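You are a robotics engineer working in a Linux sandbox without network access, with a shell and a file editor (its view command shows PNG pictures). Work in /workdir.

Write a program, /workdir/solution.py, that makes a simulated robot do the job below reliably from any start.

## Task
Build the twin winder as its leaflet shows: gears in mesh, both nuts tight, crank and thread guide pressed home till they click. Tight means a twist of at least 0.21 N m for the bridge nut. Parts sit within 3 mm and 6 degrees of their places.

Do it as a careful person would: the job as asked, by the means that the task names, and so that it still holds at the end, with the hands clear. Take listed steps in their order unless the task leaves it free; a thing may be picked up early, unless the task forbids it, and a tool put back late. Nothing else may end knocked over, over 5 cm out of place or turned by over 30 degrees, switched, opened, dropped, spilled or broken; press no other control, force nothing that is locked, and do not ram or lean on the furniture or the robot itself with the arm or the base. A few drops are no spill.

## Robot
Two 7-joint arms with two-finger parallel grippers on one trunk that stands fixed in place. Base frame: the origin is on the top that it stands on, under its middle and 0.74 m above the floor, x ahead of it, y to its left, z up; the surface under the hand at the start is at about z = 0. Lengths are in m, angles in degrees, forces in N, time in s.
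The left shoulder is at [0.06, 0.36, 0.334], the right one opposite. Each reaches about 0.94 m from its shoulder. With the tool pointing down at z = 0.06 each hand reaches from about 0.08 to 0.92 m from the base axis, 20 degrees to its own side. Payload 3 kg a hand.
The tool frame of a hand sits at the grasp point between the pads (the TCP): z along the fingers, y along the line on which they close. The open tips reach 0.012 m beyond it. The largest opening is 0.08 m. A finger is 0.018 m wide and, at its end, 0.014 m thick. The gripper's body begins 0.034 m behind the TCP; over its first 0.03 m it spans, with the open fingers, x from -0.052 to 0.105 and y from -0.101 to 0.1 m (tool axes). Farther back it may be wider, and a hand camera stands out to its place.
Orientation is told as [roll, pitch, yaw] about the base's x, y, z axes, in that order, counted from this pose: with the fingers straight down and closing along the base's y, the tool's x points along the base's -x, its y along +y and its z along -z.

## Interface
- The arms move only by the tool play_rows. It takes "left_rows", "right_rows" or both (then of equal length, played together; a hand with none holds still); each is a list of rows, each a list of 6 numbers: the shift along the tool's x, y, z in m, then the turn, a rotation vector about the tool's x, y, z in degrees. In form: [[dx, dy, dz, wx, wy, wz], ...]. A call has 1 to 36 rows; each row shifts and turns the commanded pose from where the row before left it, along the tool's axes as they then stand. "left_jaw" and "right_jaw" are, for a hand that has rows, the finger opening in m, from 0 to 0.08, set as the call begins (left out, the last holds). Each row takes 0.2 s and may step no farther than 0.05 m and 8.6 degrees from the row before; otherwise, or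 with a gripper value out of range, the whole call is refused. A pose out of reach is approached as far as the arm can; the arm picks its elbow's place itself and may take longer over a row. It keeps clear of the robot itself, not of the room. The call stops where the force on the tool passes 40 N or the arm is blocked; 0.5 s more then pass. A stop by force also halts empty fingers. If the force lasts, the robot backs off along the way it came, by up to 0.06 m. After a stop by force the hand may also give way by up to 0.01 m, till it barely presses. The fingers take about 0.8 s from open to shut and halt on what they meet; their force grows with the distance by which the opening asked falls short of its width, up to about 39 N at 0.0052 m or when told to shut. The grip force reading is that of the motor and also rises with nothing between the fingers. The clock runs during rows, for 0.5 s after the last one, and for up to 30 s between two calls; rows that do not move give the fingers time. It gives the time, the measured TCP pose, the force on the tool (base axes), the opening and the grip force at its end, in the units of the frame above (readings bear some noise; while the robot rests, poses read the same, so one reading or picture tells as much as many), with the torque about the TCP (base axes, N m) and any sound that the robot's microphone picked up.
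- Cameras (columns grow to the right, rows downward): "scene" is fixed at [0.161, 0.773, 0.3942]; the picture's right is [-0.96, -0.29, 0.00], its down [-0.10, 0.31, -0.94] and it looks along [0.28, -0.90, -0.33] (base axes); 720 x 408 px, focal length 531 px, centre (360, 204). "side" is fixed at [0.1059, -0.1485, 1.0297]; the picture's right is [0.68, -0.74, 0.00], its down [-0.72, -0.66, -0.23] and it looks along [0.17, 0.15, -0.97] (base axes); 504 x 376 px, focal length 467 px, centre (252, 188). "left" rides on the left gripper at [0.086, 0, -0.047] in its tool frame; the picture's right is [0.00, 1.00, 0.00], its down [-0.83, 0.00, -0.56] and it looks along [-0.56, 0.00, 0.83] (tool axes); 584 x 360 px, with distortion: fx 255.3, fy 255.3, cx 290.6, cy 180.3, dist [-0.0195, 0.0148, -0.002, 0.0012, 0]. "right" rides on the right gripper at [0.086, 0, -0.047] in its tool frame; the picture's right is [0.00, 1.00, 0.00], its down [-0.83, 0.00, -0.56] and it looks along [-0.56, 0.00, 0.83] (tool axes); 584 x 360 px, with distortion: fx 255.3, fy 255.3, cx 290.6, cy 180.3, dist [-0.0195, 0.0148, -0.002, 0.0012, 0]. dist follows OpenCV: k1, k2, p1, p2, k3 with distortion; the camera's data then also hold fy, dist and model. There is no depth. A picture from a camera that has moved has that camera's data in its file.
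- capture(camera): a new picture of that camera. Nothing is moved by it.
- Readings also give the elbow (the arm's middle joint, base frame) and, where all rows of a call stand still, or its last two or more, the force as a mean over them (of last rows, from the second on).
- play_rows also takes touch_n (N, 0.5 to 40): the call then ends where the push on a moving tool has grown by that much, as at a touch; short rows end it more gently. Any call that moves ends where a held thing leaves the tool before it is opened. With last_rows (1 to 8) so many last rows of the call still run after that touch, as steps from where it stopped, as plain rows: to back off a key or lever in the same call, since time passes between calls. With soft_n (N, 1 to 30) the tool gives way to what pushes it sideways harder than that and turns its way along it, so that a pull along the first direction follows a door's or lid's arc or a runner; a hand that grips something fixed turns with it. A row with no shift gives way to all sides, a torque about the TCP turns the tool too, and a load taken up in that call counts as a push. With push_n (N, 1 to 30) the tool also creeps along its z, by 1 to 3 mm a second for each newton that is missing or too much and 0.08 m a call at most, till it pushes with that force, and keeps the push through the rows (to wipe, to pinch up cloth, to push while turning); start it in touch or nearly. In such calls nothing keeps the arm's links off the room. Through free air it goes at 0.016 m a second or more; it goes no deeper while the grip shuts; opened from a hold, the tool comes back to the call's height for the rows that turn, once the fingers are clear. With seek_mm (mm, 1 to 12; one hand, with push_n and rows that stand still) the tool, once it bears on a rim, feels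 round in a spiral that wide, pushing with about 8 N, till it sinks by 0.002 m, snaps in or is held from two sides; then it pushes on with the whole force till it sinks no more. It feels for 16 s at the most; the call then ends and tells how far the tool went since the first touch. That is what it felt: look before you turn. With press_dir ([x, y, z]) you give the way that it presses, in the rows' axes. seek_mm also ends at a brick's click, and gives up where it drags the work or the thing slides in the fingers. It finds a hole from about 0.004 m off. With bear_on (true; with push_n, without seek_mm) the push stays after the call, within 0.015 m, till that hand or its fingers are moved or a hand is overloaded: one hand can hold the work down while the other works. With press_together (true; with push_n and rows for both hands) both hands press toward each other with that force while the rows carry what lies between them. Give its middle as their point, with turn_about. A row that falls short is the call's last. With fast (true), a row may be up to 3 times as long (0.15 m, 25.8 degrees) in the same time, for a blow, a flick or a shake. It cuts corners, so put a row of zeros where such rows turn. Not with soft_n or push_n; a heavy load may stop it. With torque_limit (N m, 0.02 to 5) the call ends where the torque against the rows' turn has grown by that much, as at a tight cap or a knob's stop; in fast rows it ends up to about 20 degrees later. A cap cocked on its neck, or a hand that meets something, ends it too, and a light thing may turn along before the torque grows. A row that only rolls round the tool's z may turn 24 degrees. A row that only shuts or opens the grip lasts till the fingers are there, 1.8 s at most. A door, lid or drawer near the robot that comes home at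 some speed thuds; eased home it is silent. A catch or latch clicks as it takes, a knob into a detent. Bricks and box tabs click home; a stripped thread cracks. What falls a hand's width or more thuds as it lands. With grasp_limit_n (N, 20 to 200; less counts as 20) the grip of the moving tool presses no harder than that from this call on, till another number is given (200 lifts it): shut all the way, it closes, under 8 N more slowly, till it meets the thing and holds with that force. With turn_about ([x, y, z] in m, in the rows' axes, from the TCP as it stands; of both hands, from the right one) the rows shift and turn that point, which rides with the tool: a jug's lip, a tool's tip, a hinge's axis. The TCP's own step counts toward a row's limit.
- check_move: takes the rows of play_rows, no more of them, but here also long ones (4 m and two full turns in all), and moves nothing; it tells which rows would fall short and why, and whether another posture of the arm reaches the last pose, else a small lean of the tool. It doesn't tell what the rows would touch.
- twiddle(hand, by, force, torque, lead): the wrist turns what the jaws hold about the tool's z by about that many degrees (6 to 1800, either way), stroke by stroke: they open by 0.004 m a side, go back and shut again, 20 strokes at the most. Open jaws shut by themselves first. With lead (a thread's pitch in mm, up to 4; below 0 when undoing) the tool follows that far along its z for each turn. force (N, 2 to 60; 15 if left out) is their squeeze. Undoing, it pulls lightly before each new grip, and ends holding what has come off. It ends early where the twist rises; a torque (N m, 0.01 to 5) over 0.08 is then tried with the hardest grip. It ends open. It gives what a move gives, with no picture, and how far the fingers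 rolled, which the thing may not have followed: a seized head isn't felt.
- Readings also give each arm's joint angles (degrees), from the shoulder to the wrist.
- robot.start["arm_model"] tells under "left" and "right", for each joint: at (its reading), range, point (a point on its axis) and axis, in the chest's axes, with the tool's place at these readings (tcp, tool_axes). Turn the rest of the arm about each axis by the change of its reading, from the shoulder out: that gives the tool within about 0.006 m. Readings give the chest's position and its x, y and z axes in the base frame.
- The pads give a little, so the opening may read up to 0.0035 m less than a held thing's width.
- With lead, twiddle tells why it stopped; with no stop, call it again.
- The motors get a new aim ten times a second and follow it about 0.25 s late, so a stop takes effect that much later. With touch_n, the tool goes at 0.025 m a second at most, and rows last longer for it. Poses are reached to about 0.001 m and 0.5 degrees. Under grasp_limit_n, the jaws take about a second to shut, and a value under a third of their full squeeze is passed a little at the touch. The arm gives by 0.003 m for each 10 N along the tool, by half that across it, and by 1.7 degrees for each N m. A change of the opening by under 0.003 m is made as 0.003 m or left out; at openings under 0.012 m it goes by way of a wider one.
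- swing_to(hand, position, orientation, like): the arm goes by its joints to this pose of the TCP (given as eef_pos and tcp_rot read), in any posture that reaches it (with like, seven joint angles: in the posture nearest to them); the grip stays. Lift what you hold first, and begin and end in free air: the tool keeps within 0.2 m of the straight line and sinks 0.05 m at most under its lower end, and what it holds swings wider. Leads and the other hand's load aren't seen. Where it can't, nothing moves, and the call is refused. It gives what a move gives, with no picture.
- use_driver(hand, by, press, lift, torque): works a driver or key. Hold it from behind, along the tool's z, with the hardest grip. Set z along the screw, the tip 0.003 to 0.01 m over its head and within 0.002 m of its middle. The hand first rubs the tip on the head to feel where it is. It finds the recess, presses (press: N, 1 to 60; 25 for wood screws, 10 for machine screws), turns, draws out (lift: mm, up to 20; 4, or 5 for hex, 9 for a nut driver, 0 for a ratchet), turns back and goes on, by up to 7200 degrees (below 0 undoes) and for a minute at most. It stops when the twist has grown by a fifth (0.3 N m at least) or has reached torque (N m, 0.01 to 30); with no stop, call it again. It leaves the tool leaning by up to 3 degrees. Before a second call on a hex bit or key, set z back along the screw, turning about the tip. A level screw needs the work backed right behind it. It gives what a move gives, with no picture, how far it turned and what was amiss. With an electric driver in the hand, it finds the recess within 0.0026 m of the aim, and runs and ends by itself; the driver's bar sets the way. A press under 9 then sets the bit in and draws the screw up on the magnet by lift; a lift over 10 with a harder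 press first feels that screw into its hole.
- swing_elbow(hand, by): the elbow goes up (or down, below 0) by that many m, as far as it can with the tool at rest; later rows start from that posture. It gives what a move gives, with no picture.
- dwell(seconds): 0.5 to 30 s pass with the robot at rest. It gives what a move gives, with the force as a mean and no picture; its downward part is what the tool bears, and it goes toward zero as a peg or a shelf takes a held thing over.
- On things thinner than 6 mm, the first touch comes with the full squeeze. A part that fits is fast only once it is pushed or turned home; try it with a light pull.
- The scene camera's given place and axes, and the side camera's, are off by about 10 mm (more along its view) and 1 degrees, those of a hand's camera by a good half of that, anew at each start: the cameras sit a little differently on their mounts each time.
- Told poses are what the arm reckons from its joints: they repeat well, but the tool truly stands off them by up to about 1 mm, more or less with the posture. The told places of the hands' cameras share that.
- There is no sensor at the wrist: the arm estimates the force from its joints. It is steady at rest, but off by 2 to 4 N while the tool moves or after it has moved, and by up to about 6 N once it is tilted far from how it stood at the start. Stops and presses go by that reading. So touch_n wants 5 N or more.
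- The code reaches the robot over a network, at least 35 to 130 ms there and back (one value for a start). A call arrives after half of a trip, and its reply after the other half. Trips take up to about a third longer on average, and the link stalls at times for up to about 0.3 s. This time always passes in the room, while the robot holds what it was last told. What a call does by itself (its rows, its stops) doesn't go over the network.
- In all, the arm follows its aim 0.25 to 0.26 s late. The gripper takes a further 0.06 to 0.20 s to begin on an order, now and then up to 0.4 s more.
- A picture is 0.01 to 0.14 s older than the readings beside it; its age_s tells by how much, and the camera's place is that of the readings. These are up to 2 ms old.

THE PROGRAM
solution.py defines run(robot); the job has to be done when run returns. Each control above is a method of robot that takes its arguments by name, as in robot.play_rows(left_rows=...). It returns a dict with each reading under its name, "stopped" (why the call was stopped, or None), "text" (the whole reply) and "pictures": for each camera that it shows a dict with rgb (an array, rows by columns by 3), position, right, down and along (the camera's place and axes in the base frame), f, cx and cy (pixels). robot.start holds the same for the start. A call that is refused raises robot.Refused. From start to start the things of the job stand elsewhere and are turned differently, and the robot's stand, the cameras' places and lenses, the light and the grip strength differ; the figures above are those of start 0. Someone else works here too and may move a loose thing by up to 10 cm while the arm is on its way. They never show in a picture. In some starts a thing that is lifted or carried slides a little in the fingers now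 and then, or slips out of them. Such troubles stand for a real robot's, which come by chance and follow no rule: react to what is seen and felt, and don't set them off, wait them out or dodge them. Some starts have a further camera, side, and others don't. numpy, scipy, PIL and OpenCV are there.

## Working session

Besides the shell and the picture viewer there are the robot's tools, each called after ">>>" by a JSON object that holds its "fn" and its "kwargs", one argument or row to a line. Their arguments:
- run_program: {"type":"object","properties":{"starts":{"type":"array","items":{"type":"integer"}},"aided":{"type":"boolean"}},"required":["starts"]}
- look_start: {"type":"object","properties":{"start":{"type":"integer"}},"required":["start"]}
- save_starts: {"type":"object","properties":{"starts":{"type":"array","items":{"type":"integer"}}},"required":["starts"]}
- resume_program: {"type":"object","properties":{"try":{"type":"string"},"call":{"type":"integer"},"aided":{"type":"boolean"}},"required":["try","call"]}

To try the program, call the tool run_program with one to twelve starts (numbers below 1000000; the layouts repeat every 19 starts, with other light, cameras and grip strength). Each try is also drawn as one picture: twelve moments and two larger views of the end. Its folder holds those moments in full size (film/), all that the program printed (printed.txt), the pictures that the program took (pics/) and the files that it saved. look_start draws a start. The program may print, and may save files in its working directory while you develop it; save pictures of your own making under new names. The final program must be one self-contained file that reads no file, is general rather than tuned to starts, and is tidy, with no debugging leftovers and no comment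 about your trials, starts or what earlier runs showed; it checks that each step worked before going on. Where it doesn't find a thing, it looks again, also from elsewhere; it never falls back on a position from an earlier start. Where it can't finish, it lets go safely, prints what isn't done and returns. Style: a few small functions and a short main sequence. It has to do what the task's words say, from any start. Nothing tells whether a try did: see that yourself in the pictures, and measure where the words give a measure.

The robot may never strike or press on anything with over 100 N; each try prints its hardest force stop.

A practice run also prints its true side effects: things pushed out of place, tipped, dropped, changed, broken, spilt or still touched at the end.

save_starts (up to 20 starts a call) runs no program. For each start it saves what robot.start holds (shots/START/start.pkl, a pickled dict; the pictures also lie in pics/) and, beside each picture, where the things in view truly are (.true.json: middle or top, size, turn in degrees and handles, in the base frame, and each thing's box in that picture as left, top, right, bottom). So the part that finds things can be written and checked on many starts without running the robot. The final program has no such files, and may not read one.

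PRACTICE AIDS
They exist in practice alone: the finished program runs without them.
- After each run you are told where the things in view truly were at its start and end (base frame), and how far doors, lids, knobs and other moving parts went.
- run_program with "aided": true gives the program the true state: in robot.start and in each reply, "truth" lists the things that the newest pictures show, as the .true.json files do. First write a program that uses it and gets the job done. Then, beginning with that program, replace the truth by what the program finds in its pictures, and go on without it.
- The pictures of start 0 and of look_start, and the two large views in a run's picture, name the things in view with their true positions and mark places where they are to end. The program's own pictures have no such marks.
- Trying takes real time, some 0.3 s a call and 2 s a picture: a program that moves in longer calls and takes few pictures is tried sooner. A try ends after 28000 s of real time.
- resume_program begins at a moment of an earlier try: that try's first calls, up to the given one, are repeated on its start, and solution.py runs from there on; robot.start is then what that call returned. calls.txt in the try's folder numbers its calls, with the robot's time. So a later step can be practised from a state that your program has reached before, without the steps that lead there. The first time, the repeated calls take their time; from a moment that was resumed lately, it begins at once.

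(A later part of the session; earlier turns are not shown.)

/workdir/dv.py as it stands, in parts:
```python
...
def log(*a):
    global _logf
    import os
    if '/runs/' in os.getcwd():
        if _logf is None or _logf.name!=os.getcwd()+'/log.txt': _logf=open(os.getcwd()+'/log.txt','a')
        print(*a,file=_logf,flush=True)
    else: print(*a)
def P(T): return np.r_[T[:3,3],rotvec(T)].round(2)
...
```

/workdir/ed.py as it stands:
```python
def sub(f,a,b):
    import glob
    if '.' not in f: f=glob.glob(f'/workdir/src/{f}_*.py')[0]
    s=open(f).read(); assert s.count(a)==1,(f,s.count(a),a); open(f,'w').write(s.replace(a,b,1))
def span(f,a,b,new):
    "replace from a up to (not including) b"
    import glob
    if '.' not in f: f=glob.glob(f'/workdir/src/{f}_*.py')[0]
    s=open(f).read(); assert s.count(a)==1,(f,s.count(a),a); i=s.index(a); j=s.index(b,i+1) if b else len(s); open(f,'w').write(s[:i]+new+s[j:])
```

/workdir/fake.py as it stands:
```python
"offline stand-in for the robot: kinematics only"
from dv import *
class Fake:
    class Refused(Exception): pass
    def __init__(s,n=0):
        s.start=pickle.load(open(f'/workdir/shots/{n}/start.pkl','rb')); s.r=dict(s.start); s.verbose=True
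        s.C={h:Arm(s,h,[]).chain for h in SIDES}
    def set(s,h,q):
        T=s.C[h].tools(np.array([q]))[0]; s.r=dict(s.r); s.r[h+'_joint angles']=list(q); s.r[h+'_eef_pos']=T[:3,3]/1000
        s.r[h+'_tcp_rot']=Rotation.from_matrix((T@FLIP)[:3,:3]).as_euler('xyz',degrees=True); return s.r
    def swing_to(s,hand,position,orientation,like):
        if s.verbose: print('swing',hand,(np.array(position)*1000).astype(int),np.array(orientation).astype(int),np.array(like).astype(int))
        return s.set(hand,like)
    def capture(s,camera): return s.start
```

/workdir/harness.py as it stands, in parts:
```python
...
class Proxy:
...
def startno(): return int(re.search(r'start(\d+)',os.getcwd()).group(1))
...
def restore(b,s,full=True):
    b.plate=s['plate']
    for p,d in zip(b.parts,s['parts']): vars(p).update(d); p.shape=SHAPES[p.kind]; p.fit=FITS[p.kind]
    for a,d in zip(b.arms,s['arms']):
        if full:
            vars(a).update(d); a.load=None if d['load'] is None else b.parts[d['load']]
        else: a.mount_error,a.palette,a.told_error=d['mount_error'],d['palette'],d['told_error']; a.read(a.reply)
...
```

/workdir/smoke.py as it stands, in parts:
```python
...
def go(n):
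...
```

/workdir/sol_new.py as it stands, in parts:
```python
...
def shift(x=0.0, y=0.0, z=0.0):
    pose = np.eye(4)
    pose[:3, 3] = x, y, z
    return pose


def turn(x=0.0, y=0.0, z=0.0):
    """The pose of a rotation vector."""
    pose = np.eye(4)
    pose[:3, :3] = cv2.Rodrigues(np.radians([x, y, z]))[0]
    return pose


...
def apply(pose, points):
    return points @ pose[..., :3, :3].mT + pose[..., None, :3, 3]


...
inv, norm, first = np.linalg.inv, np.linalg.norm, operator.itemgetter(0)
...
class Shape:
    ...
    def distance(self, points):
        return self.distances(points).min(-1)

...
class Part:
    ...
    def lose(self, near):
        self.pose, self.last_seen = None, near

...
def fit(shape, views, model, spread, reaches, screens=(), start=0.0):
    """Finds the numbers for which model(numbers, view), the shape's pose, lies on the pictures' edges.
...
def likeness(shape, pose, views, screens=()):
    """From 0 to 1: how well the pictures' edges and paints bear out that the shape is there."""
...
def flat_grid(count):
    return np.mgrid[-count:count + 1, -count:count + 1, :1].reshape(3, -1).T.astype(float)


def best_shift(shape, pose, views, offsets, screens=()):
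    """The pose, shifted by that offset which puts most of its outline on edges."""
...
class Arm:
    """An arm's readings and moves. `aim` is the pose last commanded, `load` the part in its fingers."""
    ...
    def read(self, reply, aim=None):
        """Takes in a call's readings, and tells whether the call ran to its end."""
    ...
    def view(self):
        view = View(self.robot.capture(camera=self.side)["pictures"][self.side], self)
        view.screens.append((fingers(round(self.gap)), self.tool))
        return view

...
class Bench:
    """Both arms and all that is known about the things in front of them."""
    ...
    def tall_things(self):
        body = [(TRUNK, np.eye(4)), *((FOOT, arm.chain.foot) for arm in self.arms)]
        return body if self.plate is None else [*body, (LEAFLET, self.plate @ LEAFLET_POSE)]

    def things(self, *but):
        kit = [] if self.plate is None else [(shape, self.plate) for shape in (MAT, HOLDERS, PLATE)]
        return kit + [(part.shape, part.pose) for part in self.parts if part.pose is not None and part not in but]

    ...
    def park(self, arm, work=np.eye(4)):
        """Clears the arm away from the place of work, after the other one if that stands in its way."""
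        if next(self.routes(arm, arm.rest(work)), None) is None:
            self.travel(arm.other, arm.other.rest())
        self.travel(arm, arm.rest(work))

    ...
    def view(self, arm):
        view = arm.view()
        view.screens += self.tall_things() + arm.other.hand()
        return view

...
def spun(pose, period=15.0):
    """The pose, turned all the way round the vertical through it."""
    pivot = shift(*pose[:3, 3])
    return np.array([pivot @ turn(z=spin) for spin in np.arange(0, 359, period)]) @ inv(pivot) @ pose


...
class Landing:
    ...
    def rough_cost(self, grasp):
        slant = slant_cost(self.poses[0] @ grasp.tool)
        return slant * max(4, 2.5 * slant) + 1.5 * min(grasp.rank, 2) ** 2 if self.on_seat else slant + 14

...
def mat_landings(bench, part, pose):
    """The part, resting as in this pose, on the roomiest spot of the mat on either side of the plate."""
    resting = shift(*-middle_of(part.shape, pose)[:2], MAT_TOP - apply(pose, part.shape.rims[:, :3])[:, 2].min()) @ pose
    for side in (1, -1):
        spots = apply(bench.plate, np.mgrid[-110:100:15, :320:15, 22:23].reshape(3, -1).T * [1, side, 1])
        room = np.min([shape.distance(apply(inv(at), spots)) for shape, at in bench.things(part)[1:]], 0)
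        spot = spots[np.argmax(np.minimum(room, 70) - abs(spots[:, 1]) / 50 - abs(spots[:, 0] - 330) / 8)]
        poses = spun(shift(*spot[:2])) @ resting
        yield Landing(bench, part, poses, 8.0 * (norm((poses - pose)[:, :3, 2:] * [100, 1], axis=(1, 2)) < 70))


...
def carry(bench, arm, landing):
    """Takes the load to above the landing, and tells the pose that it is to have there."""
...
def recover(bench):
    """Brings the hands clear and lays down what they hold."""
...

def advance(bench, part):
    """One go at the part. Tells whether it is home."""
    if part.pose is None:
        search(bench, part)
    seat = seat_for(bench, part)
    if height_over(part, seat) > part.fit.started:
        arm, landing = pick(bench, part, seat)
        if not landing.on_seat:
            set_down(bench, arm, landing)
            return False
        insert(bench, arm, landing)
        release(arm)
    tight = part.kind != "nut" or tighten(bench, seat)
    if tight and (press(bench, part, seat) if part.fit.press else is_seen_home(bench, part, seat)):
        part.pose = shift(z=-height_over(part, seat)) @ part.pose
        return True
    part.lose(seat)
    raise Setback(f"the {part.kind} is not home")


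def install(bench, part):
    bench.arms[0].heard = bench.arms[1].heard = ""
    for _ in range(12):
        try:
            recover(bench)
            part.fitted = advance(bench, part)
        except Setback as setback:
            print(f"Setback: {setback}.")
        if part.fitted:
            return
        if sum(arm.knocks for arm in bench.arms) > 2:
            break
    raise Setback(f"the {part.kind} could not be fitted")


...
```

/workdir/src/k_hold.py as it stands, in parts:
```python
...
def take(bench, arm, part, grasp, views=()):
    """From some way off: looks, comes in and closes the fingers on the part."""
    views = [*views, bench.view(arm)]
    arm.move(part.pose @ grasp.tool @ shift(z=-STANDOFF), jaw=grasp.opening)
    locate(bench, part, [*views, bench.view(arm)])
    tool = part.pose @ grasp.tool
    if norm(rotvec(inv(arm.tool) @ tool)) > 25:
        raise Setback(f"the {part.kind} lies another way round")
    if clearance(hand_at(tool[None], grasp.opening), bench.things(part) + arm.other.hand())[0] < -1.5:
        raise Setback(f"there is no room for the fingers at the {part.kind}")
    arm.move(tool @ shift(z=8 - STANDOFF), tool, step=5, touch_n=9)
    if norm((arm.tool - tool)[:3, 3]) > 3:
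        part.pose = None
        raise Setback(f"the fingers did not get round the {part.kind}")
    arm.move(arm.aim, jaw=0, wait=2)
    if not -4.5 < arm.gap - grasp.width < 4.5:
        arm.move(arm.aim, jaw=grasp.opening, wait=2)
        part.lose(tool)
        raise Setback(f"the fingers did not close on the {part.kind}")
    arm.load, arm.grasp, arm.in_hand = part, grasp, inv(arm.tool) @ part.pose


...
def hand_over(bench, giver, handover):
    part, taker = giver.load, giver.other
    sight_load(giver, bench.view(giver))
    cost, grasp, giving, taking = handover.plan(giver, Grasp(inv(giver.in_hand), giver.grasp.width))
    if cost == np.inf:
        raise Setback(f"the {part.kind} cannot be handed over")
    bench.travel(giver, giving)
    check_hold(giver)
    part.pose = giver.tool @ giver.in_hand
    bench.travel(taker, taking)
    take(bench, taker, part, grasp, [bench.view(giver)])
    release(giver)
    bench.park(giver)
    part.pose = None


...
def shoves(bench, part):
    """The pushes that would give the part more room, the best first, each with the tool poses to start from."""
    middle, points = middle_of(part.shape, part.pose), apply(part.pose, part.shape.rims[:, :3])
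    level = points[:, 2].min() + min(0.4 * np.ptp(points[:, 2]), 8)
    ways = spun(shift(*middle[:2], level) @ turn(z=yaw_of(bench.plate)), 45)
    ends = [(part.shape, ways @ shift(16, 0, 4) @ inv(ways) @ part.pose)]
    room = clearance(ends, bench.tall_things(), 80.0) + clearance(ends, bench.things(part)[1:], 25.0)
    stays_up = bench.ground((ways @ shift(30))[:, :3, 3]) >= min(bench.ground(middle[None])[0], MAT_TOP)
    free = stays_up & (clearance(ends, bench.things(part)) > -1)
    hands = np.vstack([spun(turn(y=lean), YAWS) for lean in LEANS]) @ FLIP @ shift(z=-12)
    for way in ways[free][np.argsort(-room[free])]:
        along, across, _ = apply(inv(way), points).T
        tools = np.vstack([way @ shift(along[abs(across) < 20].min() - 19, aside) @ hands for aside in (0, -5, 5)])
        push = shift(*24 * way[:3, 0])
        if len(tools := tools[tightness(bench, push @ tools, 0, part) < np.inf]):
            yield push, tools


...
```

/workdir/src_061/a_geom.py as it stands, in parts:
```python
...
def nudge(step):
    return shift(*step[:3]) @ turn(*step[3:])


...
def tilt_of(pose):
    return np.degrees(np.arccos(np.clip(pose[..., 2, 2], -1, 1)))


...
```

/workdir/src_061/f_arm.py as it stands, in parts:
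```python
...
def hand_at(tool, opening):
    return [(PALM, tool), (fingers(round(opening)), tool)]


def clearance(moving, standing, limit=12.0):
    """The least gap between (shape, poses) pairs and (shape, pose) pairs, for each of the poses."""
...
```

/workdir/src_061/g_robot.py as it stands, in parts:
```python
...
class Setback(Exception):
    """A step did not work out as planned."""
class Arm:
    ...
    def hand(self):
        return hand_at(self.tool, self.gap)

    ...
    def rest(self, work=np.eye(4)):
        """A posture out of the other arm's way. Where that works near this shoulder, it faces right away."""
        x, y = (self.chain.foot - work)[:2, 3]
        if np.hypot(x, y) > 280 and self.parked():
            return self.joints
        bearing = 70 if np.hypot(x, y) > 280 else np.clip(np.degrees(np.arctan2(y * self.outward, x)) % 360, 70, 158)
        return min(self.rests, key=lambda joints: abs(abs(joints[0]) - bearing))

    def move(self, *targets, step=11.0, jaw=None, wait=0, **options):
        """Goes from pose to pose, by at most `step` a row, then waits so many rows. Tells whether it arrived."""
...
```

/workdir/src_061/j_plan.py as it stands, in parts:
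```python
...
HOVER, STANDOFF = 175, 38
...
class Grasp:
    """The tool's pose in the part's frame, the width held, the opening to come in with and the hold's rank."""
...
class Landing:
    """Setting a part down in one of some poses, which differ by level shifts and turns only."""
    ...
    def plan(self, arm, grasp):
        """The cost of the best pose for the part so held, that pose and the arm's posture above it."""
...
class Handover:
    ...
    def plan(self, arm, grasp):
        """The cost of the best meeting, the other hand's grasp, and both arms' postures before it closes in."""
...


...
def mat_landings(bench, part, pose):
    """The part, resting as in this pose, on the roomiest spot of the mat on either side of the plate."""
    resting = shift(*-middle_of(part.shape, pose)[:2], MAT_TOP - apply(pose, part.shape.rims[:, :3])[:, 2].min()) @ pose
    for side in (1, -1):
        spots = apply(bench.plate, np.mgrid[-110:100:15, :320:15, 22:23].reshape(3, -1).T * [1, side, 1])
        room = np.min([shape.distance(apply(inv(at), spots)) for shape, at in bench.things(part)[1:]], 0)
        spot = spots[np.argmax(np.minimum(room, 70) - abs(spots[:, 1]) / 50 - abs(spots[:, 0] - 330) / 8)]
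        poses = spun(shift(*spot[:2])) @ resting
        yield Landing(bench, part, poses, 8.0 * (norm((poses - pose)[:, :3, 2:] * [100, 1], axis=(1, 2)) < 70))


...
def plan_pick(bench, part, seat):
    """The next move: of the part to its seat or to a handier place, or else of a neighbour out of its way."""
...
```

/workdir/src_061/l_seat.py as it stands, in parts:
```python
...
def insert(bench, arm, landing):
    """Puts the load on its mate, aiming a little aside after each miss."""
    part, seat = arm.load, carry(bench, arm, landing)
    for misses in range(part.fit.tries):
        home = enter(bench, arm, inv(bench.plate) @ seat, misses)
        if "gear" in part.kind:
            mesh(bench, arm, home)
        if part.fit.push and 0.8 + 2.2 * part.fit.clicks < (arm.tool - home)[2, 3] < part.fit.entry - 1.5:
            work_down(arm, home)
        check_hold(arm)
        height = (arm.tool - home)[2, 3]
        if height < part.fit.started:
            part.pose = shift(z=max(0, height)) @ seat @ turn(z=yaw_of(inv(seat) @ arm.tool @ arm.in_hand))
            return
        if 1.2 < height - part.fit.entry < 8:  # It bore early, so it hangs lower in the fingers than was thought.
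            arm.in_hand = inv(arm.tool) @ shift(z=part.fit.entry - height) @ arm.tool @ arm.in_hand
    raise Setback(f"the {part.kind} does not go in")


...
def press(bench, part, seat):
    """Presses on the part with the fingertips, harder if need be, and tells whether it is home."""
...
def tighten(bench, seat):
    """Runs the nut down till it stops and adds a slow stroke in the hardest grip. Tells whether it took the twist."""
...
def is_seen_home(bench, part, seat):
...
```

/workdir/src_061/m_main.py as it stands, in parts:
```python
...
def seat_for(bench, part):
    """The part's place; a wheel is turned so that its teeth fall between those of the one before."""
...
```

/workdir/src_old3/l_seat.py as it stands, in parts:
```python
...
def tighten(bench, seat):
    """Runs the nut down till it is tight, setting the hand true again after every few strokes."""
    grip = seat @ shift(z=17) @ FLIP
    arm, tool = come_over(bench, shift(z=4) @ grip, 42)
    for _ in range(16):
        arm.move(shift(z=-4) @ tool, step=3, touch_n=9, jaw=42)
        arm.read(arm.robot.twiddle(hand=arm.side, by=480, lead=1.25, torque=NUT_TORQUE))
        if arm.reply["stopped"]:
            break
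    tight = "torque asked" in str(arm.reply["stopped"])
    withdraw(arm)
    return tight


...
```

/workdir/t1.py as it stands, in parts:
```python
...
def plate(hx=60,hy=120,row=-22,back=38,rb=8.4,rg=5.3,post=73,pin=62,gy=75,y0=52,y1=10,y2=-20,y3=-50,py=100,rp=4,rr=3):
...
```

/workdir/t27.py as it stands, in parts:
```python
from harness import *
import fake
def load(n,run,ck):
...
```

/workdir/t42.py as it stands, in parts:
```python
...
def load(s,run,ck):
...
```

```bash
cd /workdir && cat > e69.py <<'E'
from ed import *
sub('k','spun(turn(y=lean), YAWS) for lean in LEANS]','spun(turn(y=lean), 90) for lean in (0, -15, 15, -30, 30)]')
sub('k','for aside in (0, -5, 5)])\n        push','for aside in (0, -4, 4)])\n        push')
sub('l','''    """Puts the load on its mate, aiming a little aside after each miss."""
    part, seat = arm.load, carry(bench, arm, landing)
''','''    """Puts the load on its mate, aiming a little aside after each miss. Gives up if it loses track of the hold."""
    part, seat, holds = arm.load, carry(bench, arm, landing), []
''')
sub('l','''            return
        if 1.2 < height - part.fit.entry < 8:''','''            return
        holds.append(inv(arm.in_hand)[:2, 3])
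        if norm(holds[-1] - holds[0]) > 4.5:
            break
        if 1.2 < height - part.fit.entry < 8:''')
s=open('src/l_seat.py').read()
s+='''

def stands_beside(bench, part, seat):
    """Whether the part is seen next to its pin, where it would be just as high as on it."""
    views, screens = [bench.view(min(bench.arms, key=Arm.parked))], bench.things(part)
    pose = best_shift(part.shape, seat, views, 1.5 * flat_grid(16), screens)
    here, there = (likeness(part.shape, guess, views, screens) for guess in (seat, pose))
    log("  beside", round(here, 2), round(there, 2), (pose - seat)[:3, 3])
    return norm((pose - seat)[:2, 3]) > 8 and there > max(here + 0.1, 0.3)
'''
open('src/l_seat.py','w').write(s)
sub('m','''    tight = part.kind != "nut" or tighten(bench, seat)
    if tight and (press(bench, part, seat) if part.fit.press else is_seen_home(bench, part, seat)):
''','''    if drive_home(bench, part, seat):
''')
sub('m','''def advance(bench, part):''','''def drive_home(bench, part, seat):
    """Tightens or presses a part that is on its mate, as its kind needs. Tells whether it is home."""
    if not part.fit.press:
        return is_seen_home(bench, part, seat)
    if part.kind == "nut":
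        return tighten(bench, seat) and press(bench, part, seat)
    return press(bench, part, seat) and not (part.fit.gap and stands_beside(bench, part, seat))


def advance(bench, part):''')
sub('m','for _ in range(12):','for _ in range(16):')
E
python3 e69.py; ./mk /workdir/sol_new.py
cat > s_res.py <<'E'
import sys
sys.path.insert(0,'/workdir')
from harness import *
def run(robot):
    n=startno()
    r=Proxy(robot); base=pickle.load(open(f'/workdir/shots/{n}/start.pkl','rb'))
    r.start={**base,**{k:v for k,v in robot.start.items() if k!='pictures'}}
    b=Bench(r); restore(b,pickle.load(open(f'/workdir/cache/state{n}.pkl','rb')),False)
    if n==149:
        for p in b.parts[:9]: p.fitted=True; p.pose=b.plate@p.place
        b.parts[8].fitted=False
        for p in b.parts[8:]: install(b,p)
    if n==147:
        p=b.parts[0]; p.fitted=True; p.pose=b.plate@p.place
        b.parts[1].lose(shift(431,48,17))
        for p in b.parts[1:4]: install(b,p)
    recover(b)
    for a in b.arms: b.park(a)
E
python3 - <<'E'
import pickle
s=pickle.load(open('/workdir/cache/state147.pkl','rb')) if 0 else None
E
python3 - <<'E'
import sys; sys.path.insert(0,'/workdir')
from harness import *
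s=pickle.load(open('/workdir/cache/state147.pkl','rb'))
for p in s['parts'][:4]: print(p['kind'],P(p['pose']))
E
cp s_res.py solution.py
```

```text
1770 lines; over 120 columns: 0
bush [390.1  145.68   8.98  -0.     0.     0.  ]
bush [424.82 -11.5    8.78   0.     0.    -0.  ]
bush [426.31 120.84   8.77  -0.    -0.    -0.  ]
bush [234.37  39.95   8.84  -0.     0.     0.  ]
```

>>> {"fn": "resume_program", "kwargs": {
  "try": "062_start147",
  "call": 149
}}

```text
start 147: the program crashed; ended at 958 s after 328 calls; force stops 1, the hardest at 40 N; side effects: none; picture: runs/066_start147/film.png
truly, at the start (base frame, m): brass bush middle [0.234, 0.04, 0.018], turned 3.0 degrees; brass bush middle [0.426, 0.12, 0.018], turned 157.0 degrees; brass bush middle [0.424, -0.012, 0.018], turned -104.0 degrees; brass bush middle [0.39, 0.145, 0.018], turned -90.0 degrees; big gear middle [0.236, 0.305, 0.049], turned 91.0 degrees; spindle gear middle [0.178, 0.105, 0.033], turned 52.0 degrees; idler gear middle [0.143, 0.179, 0.015], turned -162.0 degrees; spindle gear middle [0.477, 0.214, 0.042], turned 139.0 degrees; bridge bar middle [0.465, -0.02, 0.023], turned -90.0 degrees; spacer tube middle [0.192, -0.213, 0.025], turned 140.0 degrees; red thread bobbin middle [0.295, -0.25, 0.016], turned -90.0 degrees; red thread reel middle [0.278, -0.371, 0.033], turned -127.0 degrees; spacer tube middle [0.295, -0.185, 0.025], turned -90.0 degrees; green thread bobbin middle [0.245, -0.074, 0.016], turned 136.0 degrees; green thread reel middle [0.32, -0.315, 0.033], turned -90.0 degrees; bridge nut middle [0.36, -0.185, 0.016], turned -90.0 degrees
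truly, at the end (base frame, m): brass bush middle [0.234, 0.04, 0.018], turned 3.0 degrees; brass bush middle [0.333, 0.294, 0.018], turned 97.0 degrees; brass bush middle [0.335, 0.16, 0.017], turned -146.0 degrees; brass bush middle [0.318, -0.07, 0.024], turned -2.0 degrees; big gear middle [0.236, 0.305, 0.049], turned 91.0 degrees; spindle gear middle [0.178, 0.105, 0.033], turned 52.0 degrees; idler gear middle [0.143, 0.179, 0.015], turned -162.0 degrees; spindle gear middle [0.477, 0.214, 0.042], turned 139.0 degrees; bridge bar middle [0.465, -0.02, 0.023], turned -90.0 degrees; spacer tube middle [0.192, -0.213, 0.025], turned 140.0 degrees; red thread bobbin middle [0.295, -0.25, 0.016], turned -90.0 degrees; red thread reel middle [0.278, -0.371, 0.033], turned -126.0 degrees; spacer tube middle [0.295, -0.185, 0.025], turned -90.0 degrees; green thread bobbin middle [0.245, -0.074, 0.016], turned 136.0 degrees; green thread reel middle [0.32, -0.315, 0.033], turned -90.0 degrees; bridge nut middle [0.36, -0.185, 0.016], turned -90.0 degrees
Setback: the fingers did not get round the bush.
Setback: no hand gets round the bush.
Setback: the fingers did not get round the bush.
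Setback: there is no room for the fingers at the bush.
Setback: the bush cannot be handed over.
Setback: there is no room for the fingers at the bush.
Setback: the fingers did not get round the bush.
Setback: the fingers did not get round the bush.
Setback: no hand gets round the bush.
Setback: there is no room for the fingers at the bush.
Setback: the fingers did not get round the bush.
Traceback (most recent call last):
  File "solution.py", line 16, in run
    for p in b.parts[1:4]: install(b,p)
                           ~~~~~~~^^^^^
  File "<string>", line 1773, in install
dv.Setback: the bush could not be fitted
```

```bash
cd /workdir && cp sol_061.py solution.py; grep -v "capture\|swing\|posture" runs/066_start147/log.txt | cut -c1-200
```

```text
  mat 0.57 0.65 [-0.19  0.21  0.34 -0.05 -0.04 -0.54]
on mate 0.18 [0.2  1.06 0.01] 6
found bush [425.17  54.56  17.79  36.14  85.93 -35.55] 0.8155185375423103
plan bush [425.  55.  18.] 91 mat 0 25.3 right slant 7 7 at [-10. -10.   9.] 25 [ 46   9   0 135   1  28   2]
    #15 t314.1 w280 play_ r {'right_jaw': 0.025} [421.1  36.9  64.6] F [1.5, 0.7, -0.1] gap 25.0 
  locate 0.81 [-0.33 -0.38 -0.37] [ 0.09 -2.16  0.01]
    #17 t316.2 w283 play_ r {'touch_n': 9} [421.1  39.5  38.6] F [1.6, 0.4, 1.0] gap 25.0 STOP 7: touch
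SETBACK the fingers did not get round the bush
    #18 t318.3 w285 play_ r  [415.9  35.  174.3] F [2.0, 2.1, -1.3] gap 25.0 
  mat 0.58 0.65 [-0.14  0.18  0.14 -0.06 -0.03 -0.56]
on mate 0.17 [-0.1   0.63  0.  ] 6
found bush [425.33  54.24  17.14  35.64  86.05 -34.98] 0.8151830419612337
plan bush [426. 121.   9.] 0 mat 0 15.3 right slant 0 0 at [-0. -0. 21.] 30 [ 52  20   0 114   0  44 -36]
    #33 t353.2 w317 play_ r {'right_jaw': 0.03} [425.7 120.   67.2] F [0.6, 1.4, 0.0] gap 30.0 
  locate 0.85 [ 0.52 -0.6  -0.04] [ 0. -0.  0.]
    #35 t355.7 w319 play_ r {'touch_n': 9} [426.8 119.1  28.8] F [0.6, 1.2, -0.8] gap 30.0 
    #36 t357.2 w322 play_ r {'right_jaw': 0.0} [426.8 119.1  29. ] F [0.8, 1.4, -0.8] gap 14.9 
    #37 t359.4 w325 play_ r  [426.6 118.8 174. ] F [0.0, 1.3, -1.2] gap 14.9 
    #39 t364.6 w331 play_ r  [333.4 294.6  74.4] F [2.1, 0.8, -0.4] gap 14.9 
    #40 t368.7 w336 play_ r {'touch_n': 5} [333.9 293.5  28.9] F [0.5, 1.5, -1.1] gap 14.8 STOP 17: touch
    #41 t370.1 w338 play_ r {'right_jaw': 0.023} [333.9 293.5  28.8] F [0.5, 1.7, -1.5] gap 22.8 
    #42 t372.3 w339 play_ r  [333.1 294.1 173.8] F [2.9, 0.7, -2.0] gap 22.8 
    #58 t404.4 w365 play_ r {'right_jaw': 0.0} [427.9  77.3  41. ] F [1.2, 1.3, -0.7] gap 0.0 
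  shove [  0.14 -24.     0.  ] [ 427.51   78.51   27.38   -0.     -0.   -179.67]
    #59 t407.8 w371 play_ r {'touch_n': 9} [427.3  52.6  26.9] F [1.4, 1.5, -1.1] gap 0.0 
    #60 t409.9 w372 play_ r  [427.2  52.1 174.5] F [1.4, 1.2, -1.2] gap 0.0 
SETBACK no hand gets round the bush
  mat 0.57 0.65 [-0.31  0.15  0.11 -0.05 -0.02 -0.53]
on mate 0.19 [-0.43  0.86 -0.01] 5
found bush [438.68  21.75  17.16 -98.08  41.13  96.95] 0.8221509188190415
plan bush [439.  22.  17.] 89 mat 0 23.4 right slant 4 4 at [-9.  9.  9.] 25 [  42   12    2  127    0   45 -175]
    #75 t438.1 w399 play_ r {'right_jaw': 0.025} [428.2  22.6  63.1] F [1.6, 0.7, 0.1] gap 25.0 
  locate 0.78 [ 0.06 -0.5  -0.97] [ 0.23  2.52 -0.  ]
    #77 t440.4 w402 play_ r {'touch_n': 9} [426.2  22.   39.1] F [0.8, 1.2, 0.1] gap 25.0 STOP 8: touch
SETBACK the fingers did not get round the bush
    #78 t442.5 w404 play_ r  [427.8  26.  175.2] F [2.5, 2.1, -2.6] gap 25.0 
  mat 0.57 0.67 [-0.11  0.14  0.21 -0.03 -0.03 -0.59]
on mate 0.18 [ 0.54 -0.02  0.  ] 6
found bush [427.09  35.33  17.14  38.77  84.03 -39.81] 0.8224738865039126
plan bush [427.  35.  17.] 90 mat 0 23.7 left slant 0 0 at [ -8. -10.   9.] 25 [ 44   5  -1 137   1  37  81]
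    #96 t482.8 w438 play_ l {'left_jaw': 0.025} [425.   22.1  62.5] F [-0.4, -0.8, 1.7] gap 25.1 
  locate 0.83 [-0.4  -0.3   0.64] [-0.87 -0.12 -0.  ]
    #98 t485.2 w441 play_ l {'touch_n': 9} [424.6  21.6  25. ] F [-1.0, -0.8, 0.9] gap 25.1 
    #99 t486.6 w446 play_ l {'left_jaw': 0.0} [424.6  21.6  25. ] F [-1.2, -0.8, 0.8] gap 17.6 
    #100 t488.7 w450 play_ l  [424.5  21.8 174. ] F [-1.6, -2.2, -1.4] gap 17.6 
    #103 t498.5 w465 play_ l  [ 240.9 -299.2   69.1] F [-1.1, -0.9, -0.9] gap 17.6 
    #104 t502.6 w473 play_ l {'touch_n': 5} [ 241.4 -299.1   24.8] F [0.2, -0.4, -0.3] gap 17.6 STOP 17: touch
    #105 t503.5 w475 play_ l {'left_jaw': 0.025} [ 241.3 -299.1   24.7] F [0.1, -0.6, -0.9] gap 24.6 
    #106 t505.6 w476 play_ l  [ 239.9 -299.6  174.4] F [-0.3, -0.3, -1.0] gap 24.6 
plan bush [ 227. -300.   17.] 89 mat 0 16.6 left slant 11 11 at [-6. -6.  9.] 32 [ 45  35  31  99 -11  45 -59]
    #125 t533.2 w502 play_ l {'left_jaw': 0.032} [ 239.9 -301.5   61. ] F [0.1, 0.2, -0.1] gap 31.6 
  locate 0.77 [-0.25  0.43  0.42] [0.29 3.96 0.01]
SETBACK there is no room for the fingers at the bush
    #127 t535.1 w503 play_ l  [ 248.8 -293.9  173.8] F [-1.0, -0.6, -1.1] gap 31.6 
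plan bush [ 228. -299.   17.] 92 mat 0 21.2 left slant 26 26 at [-8. -8.  9.] 32 [ 47  34  25 101  17  43  94]
    #132 t547.7 w515 play_ l {'left_jaw': 0.032} [ 248.2 -295.6   62.6] F [-1.7, 0.3, -0.4] gap 31.6 
  locate 0.83 [ 0.12 -0.42 -0.05] [ 0.6  -4.46 -0.  ]
    #134 t550.1 w517 play_ l {'touch_n': 9} [ 233.4 -305.    28.8] F [-1.3, 0.2, 0.4] gap 31.6 
    #135 t551.6 w522 play_ l {'left_jaw': 0.0} [ 233.4 -305.    28.9] F [-1.4, 0.2, 0.5] gap 17.8 
    #136 t553.8 w527 play_ l  [ 232.9 -304.6  175.2] F [-1.1, 0.2, 0.1] gap 17.8 
    #138 t558.9 w537 play_ l  [335.  160.7  73.8] F [-1.0, 0.8, -0.4] gap 17.8 
    #139 t563.0 w546 play_ l {'touch_n': 5} [335.4 160.5  29. ] F [-1.7, -0.6, -0.4] gap 17.8 STOP 17: touch
    #140 t564.4 w548 play_ l {'left_jaw': 0.025} [335.4 160.5  29. ] F [-1.7, -0.6, -0.3] gap 24.7 
    #141 t566.5 w549 play_ l  [359.8 162.8 174.9] F [-0.2, -1.0, -0.3] gap 24.7 
plan bush [333. 170.  17.] 92 air 0 6.8 right slant 5 97 at [-3. -7. -1.] 30 [ 63  21   0 112  -3  50 -32]
    #159 t610.4 w585 play_ r {'right_jaw': 0.03} [332.7 172.6  62.5] F [0.6, 0.9, 0.5] gap 30.0 
  locate 0.76 [ 0.19  0.22 -0.44] [ 0.19  0.81 -0.  ]
    #161 t612.6 w587 play_ r {'touch_n': 9} [334.  169.3  24.5] F [1.4, 1.7, 0.8] gap 30.0 
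    #162 t614.1 w591 play_ r {'right_jaw': 0.0} [334.1 169.3  24.6] F [1.8, 2.6, 1.8] gap 14.8 
    #163 t616.3 w595 play_ r  [333.  169.7 174.2] F [2.4, 0.8, 0.4] gap 14.6 
  free [-1.05 -1.07 -0.29  0.02  0.27  0.04]
  hand [-1.44 -1.09 -0.    0.   -0.01 -0.08] 0.69
SETBACK the bush cannot be handed over
    #165 t617.4 w597 play_ r  [333.  169.9 174.2] F [2.4, 0.8, 0.6] gap 14.6 
    #167 t622.5 w602 play_ r  [340.4 162.9  71.3] F [1.6, 0.3, -0.5] gap 0.0 
    #168 t626.4 w604 play_ r {'touch_n': 5} [340.4 162.7  22.8] F [0.7, -0.5, -0.9] gap 0.0 
    #169 t627.5 w605 play_ r {'right_jaw': 0.023} [340.4 162.7  22.7] F [0.7, -0.6, -0.9] gap 23.0 
    #170 t629.7 w606 play_ r  [340.5 161.9 176.1] F [1.1, 2.5, -0.6] gap 23.0 
plan bush [397. 201.  17.] 89 mat 0 23.4 right slant 5 5 at [-9.  9.  9.] 25 [ 60  28   0 102  -6  52 -60]
    #185 t661.3 w635 play_ r {'right_jaw': 0.025} [393.2 190.6  63.7] F [2.1, 1.2, 0.9] gap 26.0 
  locate 0.81 [0.03 0.21 0.35] [2.72 2.23 0.  ]
SETBACK there is no room for the fingers at the bush
    #187 t663.1 w637 play_ r  [389.9 195.1 175. ] F [2.0, 0.9, -1.7] gap 26.0 
plan bush [397. 200.  18.] 91 mat 0 25.6 left slant 13 13 at [-10.   9.   9.] 25 [ 83 -37 -72 164 -60  30   6]
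    #192 t680.9 w651 play_ l {'left_jaw': 0.025} [389.  194.   64.3] F [-0.4, -1.2, -0.3] gap 24.7 
  locate 0.8 [-0.11 -0.66 -0.84] [-3.17  0.84  0.01]
    #194 t682.9 w653 play_ l {'touch_n': 9} [391.9 189.6  37.8] F [0.1, -0.5, -0.3] gap 24.7 | STOP 7: the force on the tool passed its limit at 40 N (the readings are from after the stop)
SETBACK the fingers did not get round the bush
    #195 t684.4 w654 play_ l  [382.2 198.8 110.8] F [-0.3, 0.3, -0.1] gap 24.7 left hand out of reach, approached as far as the arm can: row 5 (row 5: the arm would meet the robot's body; short by 0.0
  mat 0.5 0.58 [ 0.76 -0.37  0.16 -0.02 -0.01 -0.02]
on mate 0.2 [ 0.3  -1.85  9.51] 3
found bush [ 396.5   200.43   17.4   109.58   32.19 -107.96] 0.7865879650707636
plan bush [397. 200.  17.] 90 mat 0 25.7 left slant 15 15 at [-10.   9.   9.] 25 [  81  -36  -72  165  -59   27 -174]
    #210 t717.3 w685 play_ l {'left_jaw': 0.025} [388.5 196.2  69.5] F [0.4, -1.5, -0.2] gap 24.7 left hand out of reach, approached as far as the arm can: row 11 (row 11: joint 1, 7 at its end (1 is 
  locate 0.82 [-0.38  0.63 -0.01] [-1.53 -3.29  0.02]
    #212 t719.1 w687 play_ l {'touch_n': 9} [391.9 195.3  49.7] F [-0.2, 0.2, -0.2] gap 24.7 left hand out of reach, approached as far as the arm can: row 6 (row 6: joint 1, 7 at its end (1 is at the 
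SETBACK the fingers did not get round the bush
    #213 t721.1 w688 play_ l  [386.4 209.3 174.7] F [0.1, -1.4, -0.7] gap 24.7 
  mat 0.5 0.58 [ 0.72 -0.43  0.06 -0.04 -0.01 -0.03]
on mate 0.15 [ 1.14 -0.14 -0.01] 3
found bush [ 396.24  200.72   17.26  108.07   33.15 -107.71] 0.7846466242930723
    #227 t750.7 w714 play_ l {'left_jaw': 0.0} [419.5 186.   40.6] F [0.2, 0.5, -0.5] gap 0.0 
  shove [-24.    -0.14   0.  ] [419.42 185.86  26.08  23.43  23.56 -87.43]
    #228 t753.9 w721 play_ l {'touch_n': 9} [395.5 185.5  25.7] F [0.5, -0.4, -2.4] gap 0.0 
    #229 t756.2 w723 play_ l  [394.7 157.8 175.6] F [0.7, -0.7, -2.5] gap 0.0 
SETBACK no hand gets round the bush
  mat 0.5 0.61 [ 0.88 -0.44  0.14  0.   -0.02 -0.01]
on mate 0.2 [ 0.27 -1.94  9.5 ] 2
found bush [ 379.33  199.69   17.01  115.78   19.18 -118.35] 0.7955814437484682
plan bush [379. 200.  17.] 88 mat 0 20.9 right slant 7 7 at [-9.  5.  9.] 25 [ 62  28   0 100  -5  56 -43]
    #246 t797.4 w762 play_ r {'right_jaw': 0.025} [372.  196.9  63.6] F [1.1, 0.9, -0.8] gap 26.0 
  locate 0.82 [ 0.46  0.17 -0.29] [-0.26 -2.75  0.01]
SETBACK there is no room for the fingers at the bush
    #248 t799.4 w763 play_ r  [371.  204.3 174.3] F [3.1, 1.1, -1.2] gap 26.0 
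plan bush [380. 200.  16.] 86 mat 0 24.0 right slant 15 15 at [-9.  4.  9.] 25 [  15   52   64   94  -58   80 -195]
    #252 t811.5 w774 play_ r {'right_jaw': 0.025} [367.3 201.4  62.3] F [2.1, 1.7, -1.8] gap 26.0 
  locate 0.77 [0.02 0.77 0.2 ] [-1.15  7.47  0.04]
    #254 t813.9 w779 play_ r {'touch_n': 9} [369.5 195.7  35.3] F [1.9, -0.7, 1.5] gap 26.0 | STOP 9: touch
SETBACK the fingers did not get round the bush
    #255 t816.1 w782 play_ r  [355.6 204.7 174. ] F [1.3, 0.6, -2.1] gap 26.0 
  mat 0.56 0.61 [-0.6  -0.2   0.29 -0.01  0.   -0.56]
on mate 0.14 [-0.75 -0.29  1.01] 3
found bush [363.2  193.96  16.5  -14.34  86.58  14.89] 0.8046476152890772
plan bush [363. 194.  16.] 87 mat 0 23.0 left slant 2 2 at [-8. -5.  9.] 25 [ 29 -17  -1 164  -4  30 -38]
    #274 t855.0 w815 play_ l {'left_jaw': 0.025} [371.4 191.   62.8] F [-0.7, -0.5, 0.2] gap 25.0 
  locate 0.78 [-0.99 -0.32 -0.22] [-0.11 -1.69 -0.  ]
    #276 t857.5 w817 play_ l {'touch_n': 9} [371.4 191.7  24.6] F [-0.8, 0.2, 0.4] gap 25.0 
    #277 t858.8 w820 play_ l {'left_jaw': 0.0} [371.4 191.6  24.7] F [-1.0, 0.2, 0.6] gap 17.8 
    #278 t861.0 w826 play_ l  [370.6 191.7 174.6] F [-0.5, 0.0, -2.1] gap 17.8 
    #281 t869.4 w846 play_ l  [ 227.4 -306.3   69.5] F [-0.3, -0.9, -0.5] gap 17.8 
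    #282 t873.5 w856 play_ l {'touch_n': 5} [ 227.6 -306.5   24. ] F [0.0, -0.9, -0.3] gap 17.8 | STOP 17: touch
    #283 t874.5 w858 play_ l {'left_jaw': 0.025} [ 227.5 -306.5   23.8] F [0.1, -1.2, -1.0] gap 24.7 
    #284 t876.6 w859 play_ l  [ 226.9 -304.1  173.9] F [-0.3, -1.2, -1.9] gap 24.7 
plan bush [ 230. -297.   16.] 89 mat 0 19.9 left slant 0 0 at [-8. -0.  9.] 32 [ 58  35  20  94 -14  52 -76]
    #307 t913.6 w890 play_ l {'left_jaw': 0.032} [ 233.4 -304.7   62.4] F [-0.1, -0.7, 0.2] gap 31.7 
  locate 0.81 [-0.23  0.26  1.16] [-0.49 -0.25  0.  ]
    #309 t916.6 w892 play_ l {'touch_n': 9} [ 233.1 -305.1   24.8] F [0.4, 0.2, -0.5] gap 31.7 
    #310 t918.2 w897 play_ l {'left_jaw': 0.0} [ 233.2 -305.    24.8] F [0.5, 0.3, -0.4] gap 17.8 
    #311 t920.3 w903 play_ l  [ 233.4 -305.6  175. ] F [0.2, -0.5, -1.5] gap 17.8 
    #313 t927.1 w920 play_ l  [334.4 160.6  69. ] F [-1.1, -0.9, -0.9] gap 17.8 
    #314 t931.1 w931 play_ l {'touch_n': 5} [334.9 160.4  24.8] F [-0.4, -1.1, -1.0] gap 17.8 | STOP 17: touch
    #315 t932.5 w933 play_ l {'left_jaw': 0.025} [334.9 160.4  24.8] F [-0.4, -1.4, -1.0] gap 24.8 
    #316 t934.7 w934 play_ l  [334.5 160.9 174.3] F [-0.1, 0.0, -0.4] gap 24.8 
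```

```bash
cd /workdir && cat > t76.py <<'E'
from harness import *
import fake,dv
b=Bench(fake.Fake(147)); restore(b,pickle.load(open('cache/state147.pkl','rb')),False)
for a in b.arms: print(P(a.mount_error),a.told_error[:3,3]); a.read({**b.robot.set(a.side,a.rest()),'stopped':None})
print(P(b.plate))
p=b.parts[0]; p.fitted=True; p.pose=b.plate@p.place
p=b.parts[1]
for x in ([425.17,54.56,17.79,36.14,85.93,-35.55],[438.68,21.75,17.16,-98.08,41.13,96.95],[427.09,35.33,17.14,38.77,84.03,-39.81],[396.5,200.43,17.4,109.58,32.19,-107.96],[379.33,199.69,17.01,115.78,19.18,-118.35],[363.2,193.96,16.5,-14.34,86.58,14.89]):
    p.pose=nudge(x); plan=plan_pick(b,p,seat_for(b,p))
    if plan and plan[0] is p:
        g=plan[2]; tool=p.pose@g.tool
        print('  closing',tool[:3,1],'tcp',tool[:3,3],[(n,clearance(hand_at(tool[None],g.opening),t)[0].round(1),clearance(hand_at(tool[None],g.opening-3),t)[0].round(1)) for n,t in (('part',[(p.shape,p.pose)]),('mat',b.things()[:1]),('holders',b.things()[1:2]),('others',b.things(p)[2:]))])
    b.parts[2].pose=shift(333,294,9)
E
python3 t76.py; ls runs/066_start147/*.jpg
```

```text
[ 0.25 -2.38  4.97 -0.02 -0.11 -0.29] [0.   0.   0.63]
[ 0.25 -5.66  0.12  0.42  0.43  0.35] [0.18 0.73 0.49]
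[340.63 -19.82   0.     0.     0.     0.33]
plan bush [425.  55.  18.] 91 mat 0 25.8 right slant 7 7 at [-10. -10.   9.] 25 [ 46   9   0 135   1  28   2]
  closing [-0.7   0.72  0.02] tcp [424.1   40.9   27.79] [('part', np.float64(3.5), np.float64(2.0)), ('mat', np.float64(5.2), np.float64(5.2)), ('holders', np.float64(0.8), np.float64(1.9)), ('others', np.float64(1.3), np.float64(1.9))]
plan bush [439.  22.  17.] 89 mat 0 23.6 right slant 3 3 at [-8. 10.  9.] 25 [ 45   8   0 134   0  33   4]
  closing [-0.66  0.75  0.01] tcp [425.14  21.76  24.73] [('part', np.float64(3.6), np.float64(2.1)), ('mat', np.float64(3.0), np.float64(3.0)), ('holders', np.float64(2.0), np.float64(2.9)), ('others', np.float64(1.6), np.float64(2.6))]
plan bush [427.  35.  17.] 90 mat 0 23.1 right slant 0 0 at [ -8. -10.   9.] 25 [ 46  10   0 130   0  39   6]
  closing [-0.64  0.77  0.  ] tcp [425.18  22.04  25.26] [('part', np.float64(3.7), np.float64(2.2)), ('mat', np.float64(4.1), np.float64(4.1)), ('holders', np.float64(2.1), np.float64(3.1)), ('others', np.float64(2.0), np.float64(3.0))]
plan bush [396. 200.  17.] 90 mat 0 23.6 right slant 15 15 at [-10.   9.   9.] 25 [ 63  30  -1  98 -14  58 -51]
  closing [-0.84 -0.54 -0.01] tcp [393.67 188.05  27.75] [('part', np.float64(3.6), np.float64(2.1)), ('mat', np.float64(4.5), np.float64(4.5)), ('holders', np.float64(1.2), np.float64(2.0)), ('others', np.float64(7.0), np.float64(7.0))]
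plan bush [379. 200.  17.] 88 mat 0 20.9 right slant 7 7 at [-9.  5.  9.] 25 [ 62  28   0 100  -5  56 -43]
  closing [-0.95 -0.32  0.02] tcp [372.35 192.5   25.83] [('part', np.float64(3.6), np.float64(2.1)), ('mat', np.float64(3.2), np.float64(3.3)), ('holders', np.float64(0.8), np.float64(1.3)), ('others', np.float64(1.2), np.float64(1.2))]
plan bush [363. 194.  16.] 87 mat 0 21.2 right slant 2 2 at [-8. -5.  9.] 25 [ 61  24   0 109  -2  43 -46]
  closing [-0.95 -0.32 -0.04] tcp [373.19 192.07  24.91] [('part', np.float64(3.5), np.float64(2.0)), ('mat', np.float64(2.7), np.float64(2.8)), ('holders', np.float64(0.9), np.float64(1.3)), ('others', np.float64(3.4), np.float64(3.4))]
runs/066_start147/m126.jpg
runs/066_start147/m133.jpg
runs/066_start147/m16.jpg
runs/066_start147/m160.jpg
runs/066_start147/m186.jpg
runs/066_start147/m193.jpg
runs/066_start147/m211.jpg
runs/066_start147/m247.jpg
runs/066_start147/m253.jpg
runs/066_start147/m275.jpg
runs/066_start147/m308.jpg
runs/066_start147/m34.jpg
runs/066_start147/m76.jpg
runs/066_start147/m97.jpg
```

```bash
cd /workdir && cat > e70.py <<'E'
from ed import *
sub('k','''    if clearance(hand_at(tool[None], grasp.opening), bench.things(part) + arm.other.hand())[0] < -1.5:
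        raise Setback(f"there is no room for the fingers at the {part.kind}")
    arm.move(tool @ shift(z=8 - STANDOFF), tool, step=5, touch_n=9)
''','''    narrower = grasp.opening - 3.2 if clearance(hand_at(tool[None], grasp.opening)[1:], bench.things(part)[1:])[0] < 2 else None
    if clearance(hand_at(tool[None], narrower or grasp.opening), bench.things(part) + arm.other.hand())[0] < -1.5:
        raise Setback(f"there is no room for the fingers at the {part.kind}")
    arm.move(tool @ shift(z=8 - STANDOFF), tool, step=5, touch_n=9, jaw=narrower)
''')
E
cat > t77.py <<'E'
"how often would the opening be narrowed in ordinary picks"
from smoke import *
import smoke
_take=dv.take
def tk(b,arm,p,g,views=()):
    tool=p.pose@g.tool; r=clearance(hand_at(tool[None],g.opening)[1:],b.things(p)[1:])[0]
    if r<2.6: print('   tight',p.kind,round(r,1),g.opening-g.width,int(tilt_of(p.pose)))
    _take(b,arm,p,g,views)
dv.take=tk; dv.log=lambda *a:None
for n in sys.argv[1:]:
    try: go(int(n))
    except Exception as e: traceback.print_exc()
E
export OMP_NUM_THREADS=1 OPENBLAS_NUM_THREADS=1; time (python3 t77.py 76 77 78 79 80 81 82 > /tmp/l1.txt 2>&1 & python3 t77.py 85 86 87 88 89 90 91 > /tmp/l2.txt 2>&1; wait); cat /tmp/l1.txt /tmp/l2.txt
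```

```text
## 76
117 swings
## 77
105 swings
## 78
92 swings
## 79
96 swings
## 80
   tight spacer 1.8 14 0
99 swings
## 81
   tight bush 1.1 14 0
115 swings
## 82
114 swings
## 85
82 swings
## 86
   tight bush 1.6 14 0
93 swings
## 87
136 swings
## 88
87 swings
## 89
   tight guide 1.4 14 81
120 swings
## 90
99 swings
## 91
89 swings
real	3m8.841s
user	5m48.562s
sys	0m17.521s
```

```bash
cd /workdir && cat > e70.py <<'E'
from ed import *
sub('k','''    if clearance(hand_at(tool[None], grasp.opening), bench.things(part) + arm.other.hand())[0] < -1.5:
        raise Setback(f"there is no room for the fingers at the {part.kind}")
    arm.move(tool @ shift(z=8 - STANDOFF), tool, step=5, touch_n=9)
''','''    opening = grasp.opening
    if clearance(hand_at(tool[None], opening)[1:], bench.things(part)[1:])[0] < 2:
        opening -= 3.2
        arm.move(arm.aim, jaw=opening)
    if clearance(hand_at(tool[None], opening), bench.things(part) + arm.other.hand())[0] < -1.5:
        raise Setback(f"there is no room for the fingers at the {part.kind}")
    arm.move(tool @ shift(z=8 - STANDOFF), tool, step=5, touch_n=9)
''')
sub('k','''    cost, grasp, giving, taking = handover.plan(giver, Grasp(inv(giver.in_hand), giver.grasp.width))
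    if cost == np.inf:
        raise''','''    for hold in (Grasp(inv(giver.in_hand), giver.grasp.width), giver.grasp):
        cost, grasp, giving, taking = handover.plan(giver, hold)
        if cost < np.inf and norm((giver.in_hand @ hold.tool)[:3, 3]) < 2.5:
            break
    else:
        raise''')
sub('j','''        spot = spots[np.argmax(np.minimum(room, 70) - abs(spots[:, 1]) / 50 - abs(spots[:, 0] - 330) / 8)]
        poses = spun(shift(*spot[:2])) @ resting
        yield Landing(bench, part, poses, 8.0 * (norm((poses - pose)[:, :3, 2:] * [100, 1], axis=(1, 2)) < 70))
''','''        flaws = np.maximum(70 - room, 0) + abs(spots[:, 1]) / 50 + abs(spots[:, 0] - 330) / 8
        poses = spun(shift(*spots[flaws.argmin(), :2])) @ resting
        futile = norm((poses - pose)[:, :3, 2:] * [100, 1], axis=(1, 2)) < 70
        yield Landing(bench, part, poses, flaws.min() / 8 + 8.0 * futile)
''')
sub('m','for _ in range(16):','for _ in range(20):')
E
python3 e70.py; cat > t78.py <<'E'
from harness import *
import fake,dv
b=Bench(fake.Fake(147)); restore(b,pickle.load(open('cache/state147.pkl','rb')),False)
for a in b.arms: a.read({**b.robot.set(a.side,a.rest()),'stopped':None})
p=b.parts[0]; p.fitted=True; p.pose=b.plate@p.place
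p=b.parts[1]; b.parts[2].pose=shift(333,294,9)
for x in ([427.09,35.33,17.14,38.77,84.03,-39.81],[363.2,193.96,16.5,-14.34,86.58,14.89]):
    p.pose=nudge(x)
    for l in mat_landings(b,p,p.pose): print(l.poses[0][:3,3],l.costs.min())
    for k in range(3):
        q,arm,g,j,goal=plan_pick(b,p,seat_for(b,p))
        if isinstance(goal,Handover) or goal.on_seat: break
        q.pose=goal.plan(arm,g)[1]
E
python3 t78.py
```

```text
[328.83 167.07  16.7 ] 3.09702141818883
[ 226.54 -298.53   16.7 ] 2.8683570793559516
plan bush [427.  35.  17.] 90 mat 0 26.2 right slant 0 0 at [ -8. -10.   9.] 25 [ 46  10   0 130   0  39   6]
plan bush [326. 163.  17.] 90 air 0 7.9 right slant 14 105 at [-8. -0. -1.] 30 [ 71  18  -4 119 -19  43 -77]
[326.07 157.26  16.65] 3.09702141818883
[ 223.78 -308.34   16.65] 2.8683570793559516
plan bush [363. 194.  16.] 87 mat 0 24.3 right slant 2 2 at [-8. -5.  9.] 25 [ 61  24   0 109  -2  43 -46]
plan bush [329. 153.  17.] 87 air 0 5.8 right slant 2 90 at [-6. -0.  0.] 30 [ 62  16   0 122   0  38  14]
```

```bash
cd /workdir && cat > e71.py <<'E'
from ed import *
sub('j','''        room = np.min([shape.distance(apply(inv(at), spots)) for shape, at in bench.things(part)[1:]], 0)
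        flaws = np.maximum(70 - room, 0) + abs(spots[:, 1]) / 50 + abs(spots[:, 0] - 330) / 8
''','''        room, hand_room = (np.min([shape.distance(apply(inv(at), spots)) for shape, at in standing], 0)
                           for standing in (bench.things(part)[1:], bench.tall_things()))
        flaws = np.maximum(70 - room, 0) + np.maximum(150 - hand_room, 0) / 3 + abs(spots[:, 1]) / 50
''')
sub('j','else slant + 14','else slant + 12')
E
python3 e71.py; python3 t78.py; ./mk /workdir/sol_new.py; cp s_res.py solution.py; sed -i 's/        for p in b.parts\[1:4\]: install(b,p)/        with contextlib.suppress(Setback):\n            for p in b.parts[1:3]: install(b,p)/' s_res.py; cp s_res.py solution.py; cat solution.py
```

```text
[223.84 166.46  16.7 ] 3.0238543975102212
[224.88 -13.53  16.7 ] 3.448288346457212
plan bush [427.  35.  17.] 90 mat 0 24.2 right slant 0 0 at [ -8. -10.   9.] 25 [ 46  10   0 130   0  39   6]
plan bush [221. 158.  17.] 90 air 0 5.8 right slant 0 90 at [-6. -0. -0.] 30 [ 73  12   0 128   0  39  62]
[221.07 156.65  16.65] 3.0238543975102212
[222.12 -23.34  16.65] 3.448288346457212
plan bush [363. 194.  16.] 87 mat 0 22.3 right slant 2 2 at [-8. -5.  9.] 25 [ 61  24   0 109  -2  43 -46]
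plan bush [228. 151.  17.] 87 air 0 5.9 right slant 2 90 at [-6. -0.  0.] 30 [ 71  10   0 131   0  35  -7]
1779 lines; over 120 columns: 0
import sys
sys.path.insert(0,'/workdir')
from harness import *
def run(robot):
    n=startno()
    r=Proxy(robot); base=pickle.load(open(f'/workdir/shots/{n}/start.pkl','rb'))
    r.start={**base,**{k:v for k,v in robot.start.items() if k!='pictures'}}
    b=Bench(r); restore(b,pickle.load(open(f'/workdir/cache/state{n}.pkl','rb')),False)
    if n==149:
        for p in b.parts[:9]: p.fitted=True; p.pose=b.plate@p.place
        b.parts[8].fitted=False
        for p in b.parts[8:]: install(b,p)
    if n==147:
        p=b.parts[0]; p.fitted=True; p.pose=b.plate@p.place
        b.parts[1].lose(shift(431,48,17))
        with contextlib.suppress(Setback):
            for p in b.parts[1:3]: install(b,p)
    recover(b)
    for a in b.arms: b.park(a)
```

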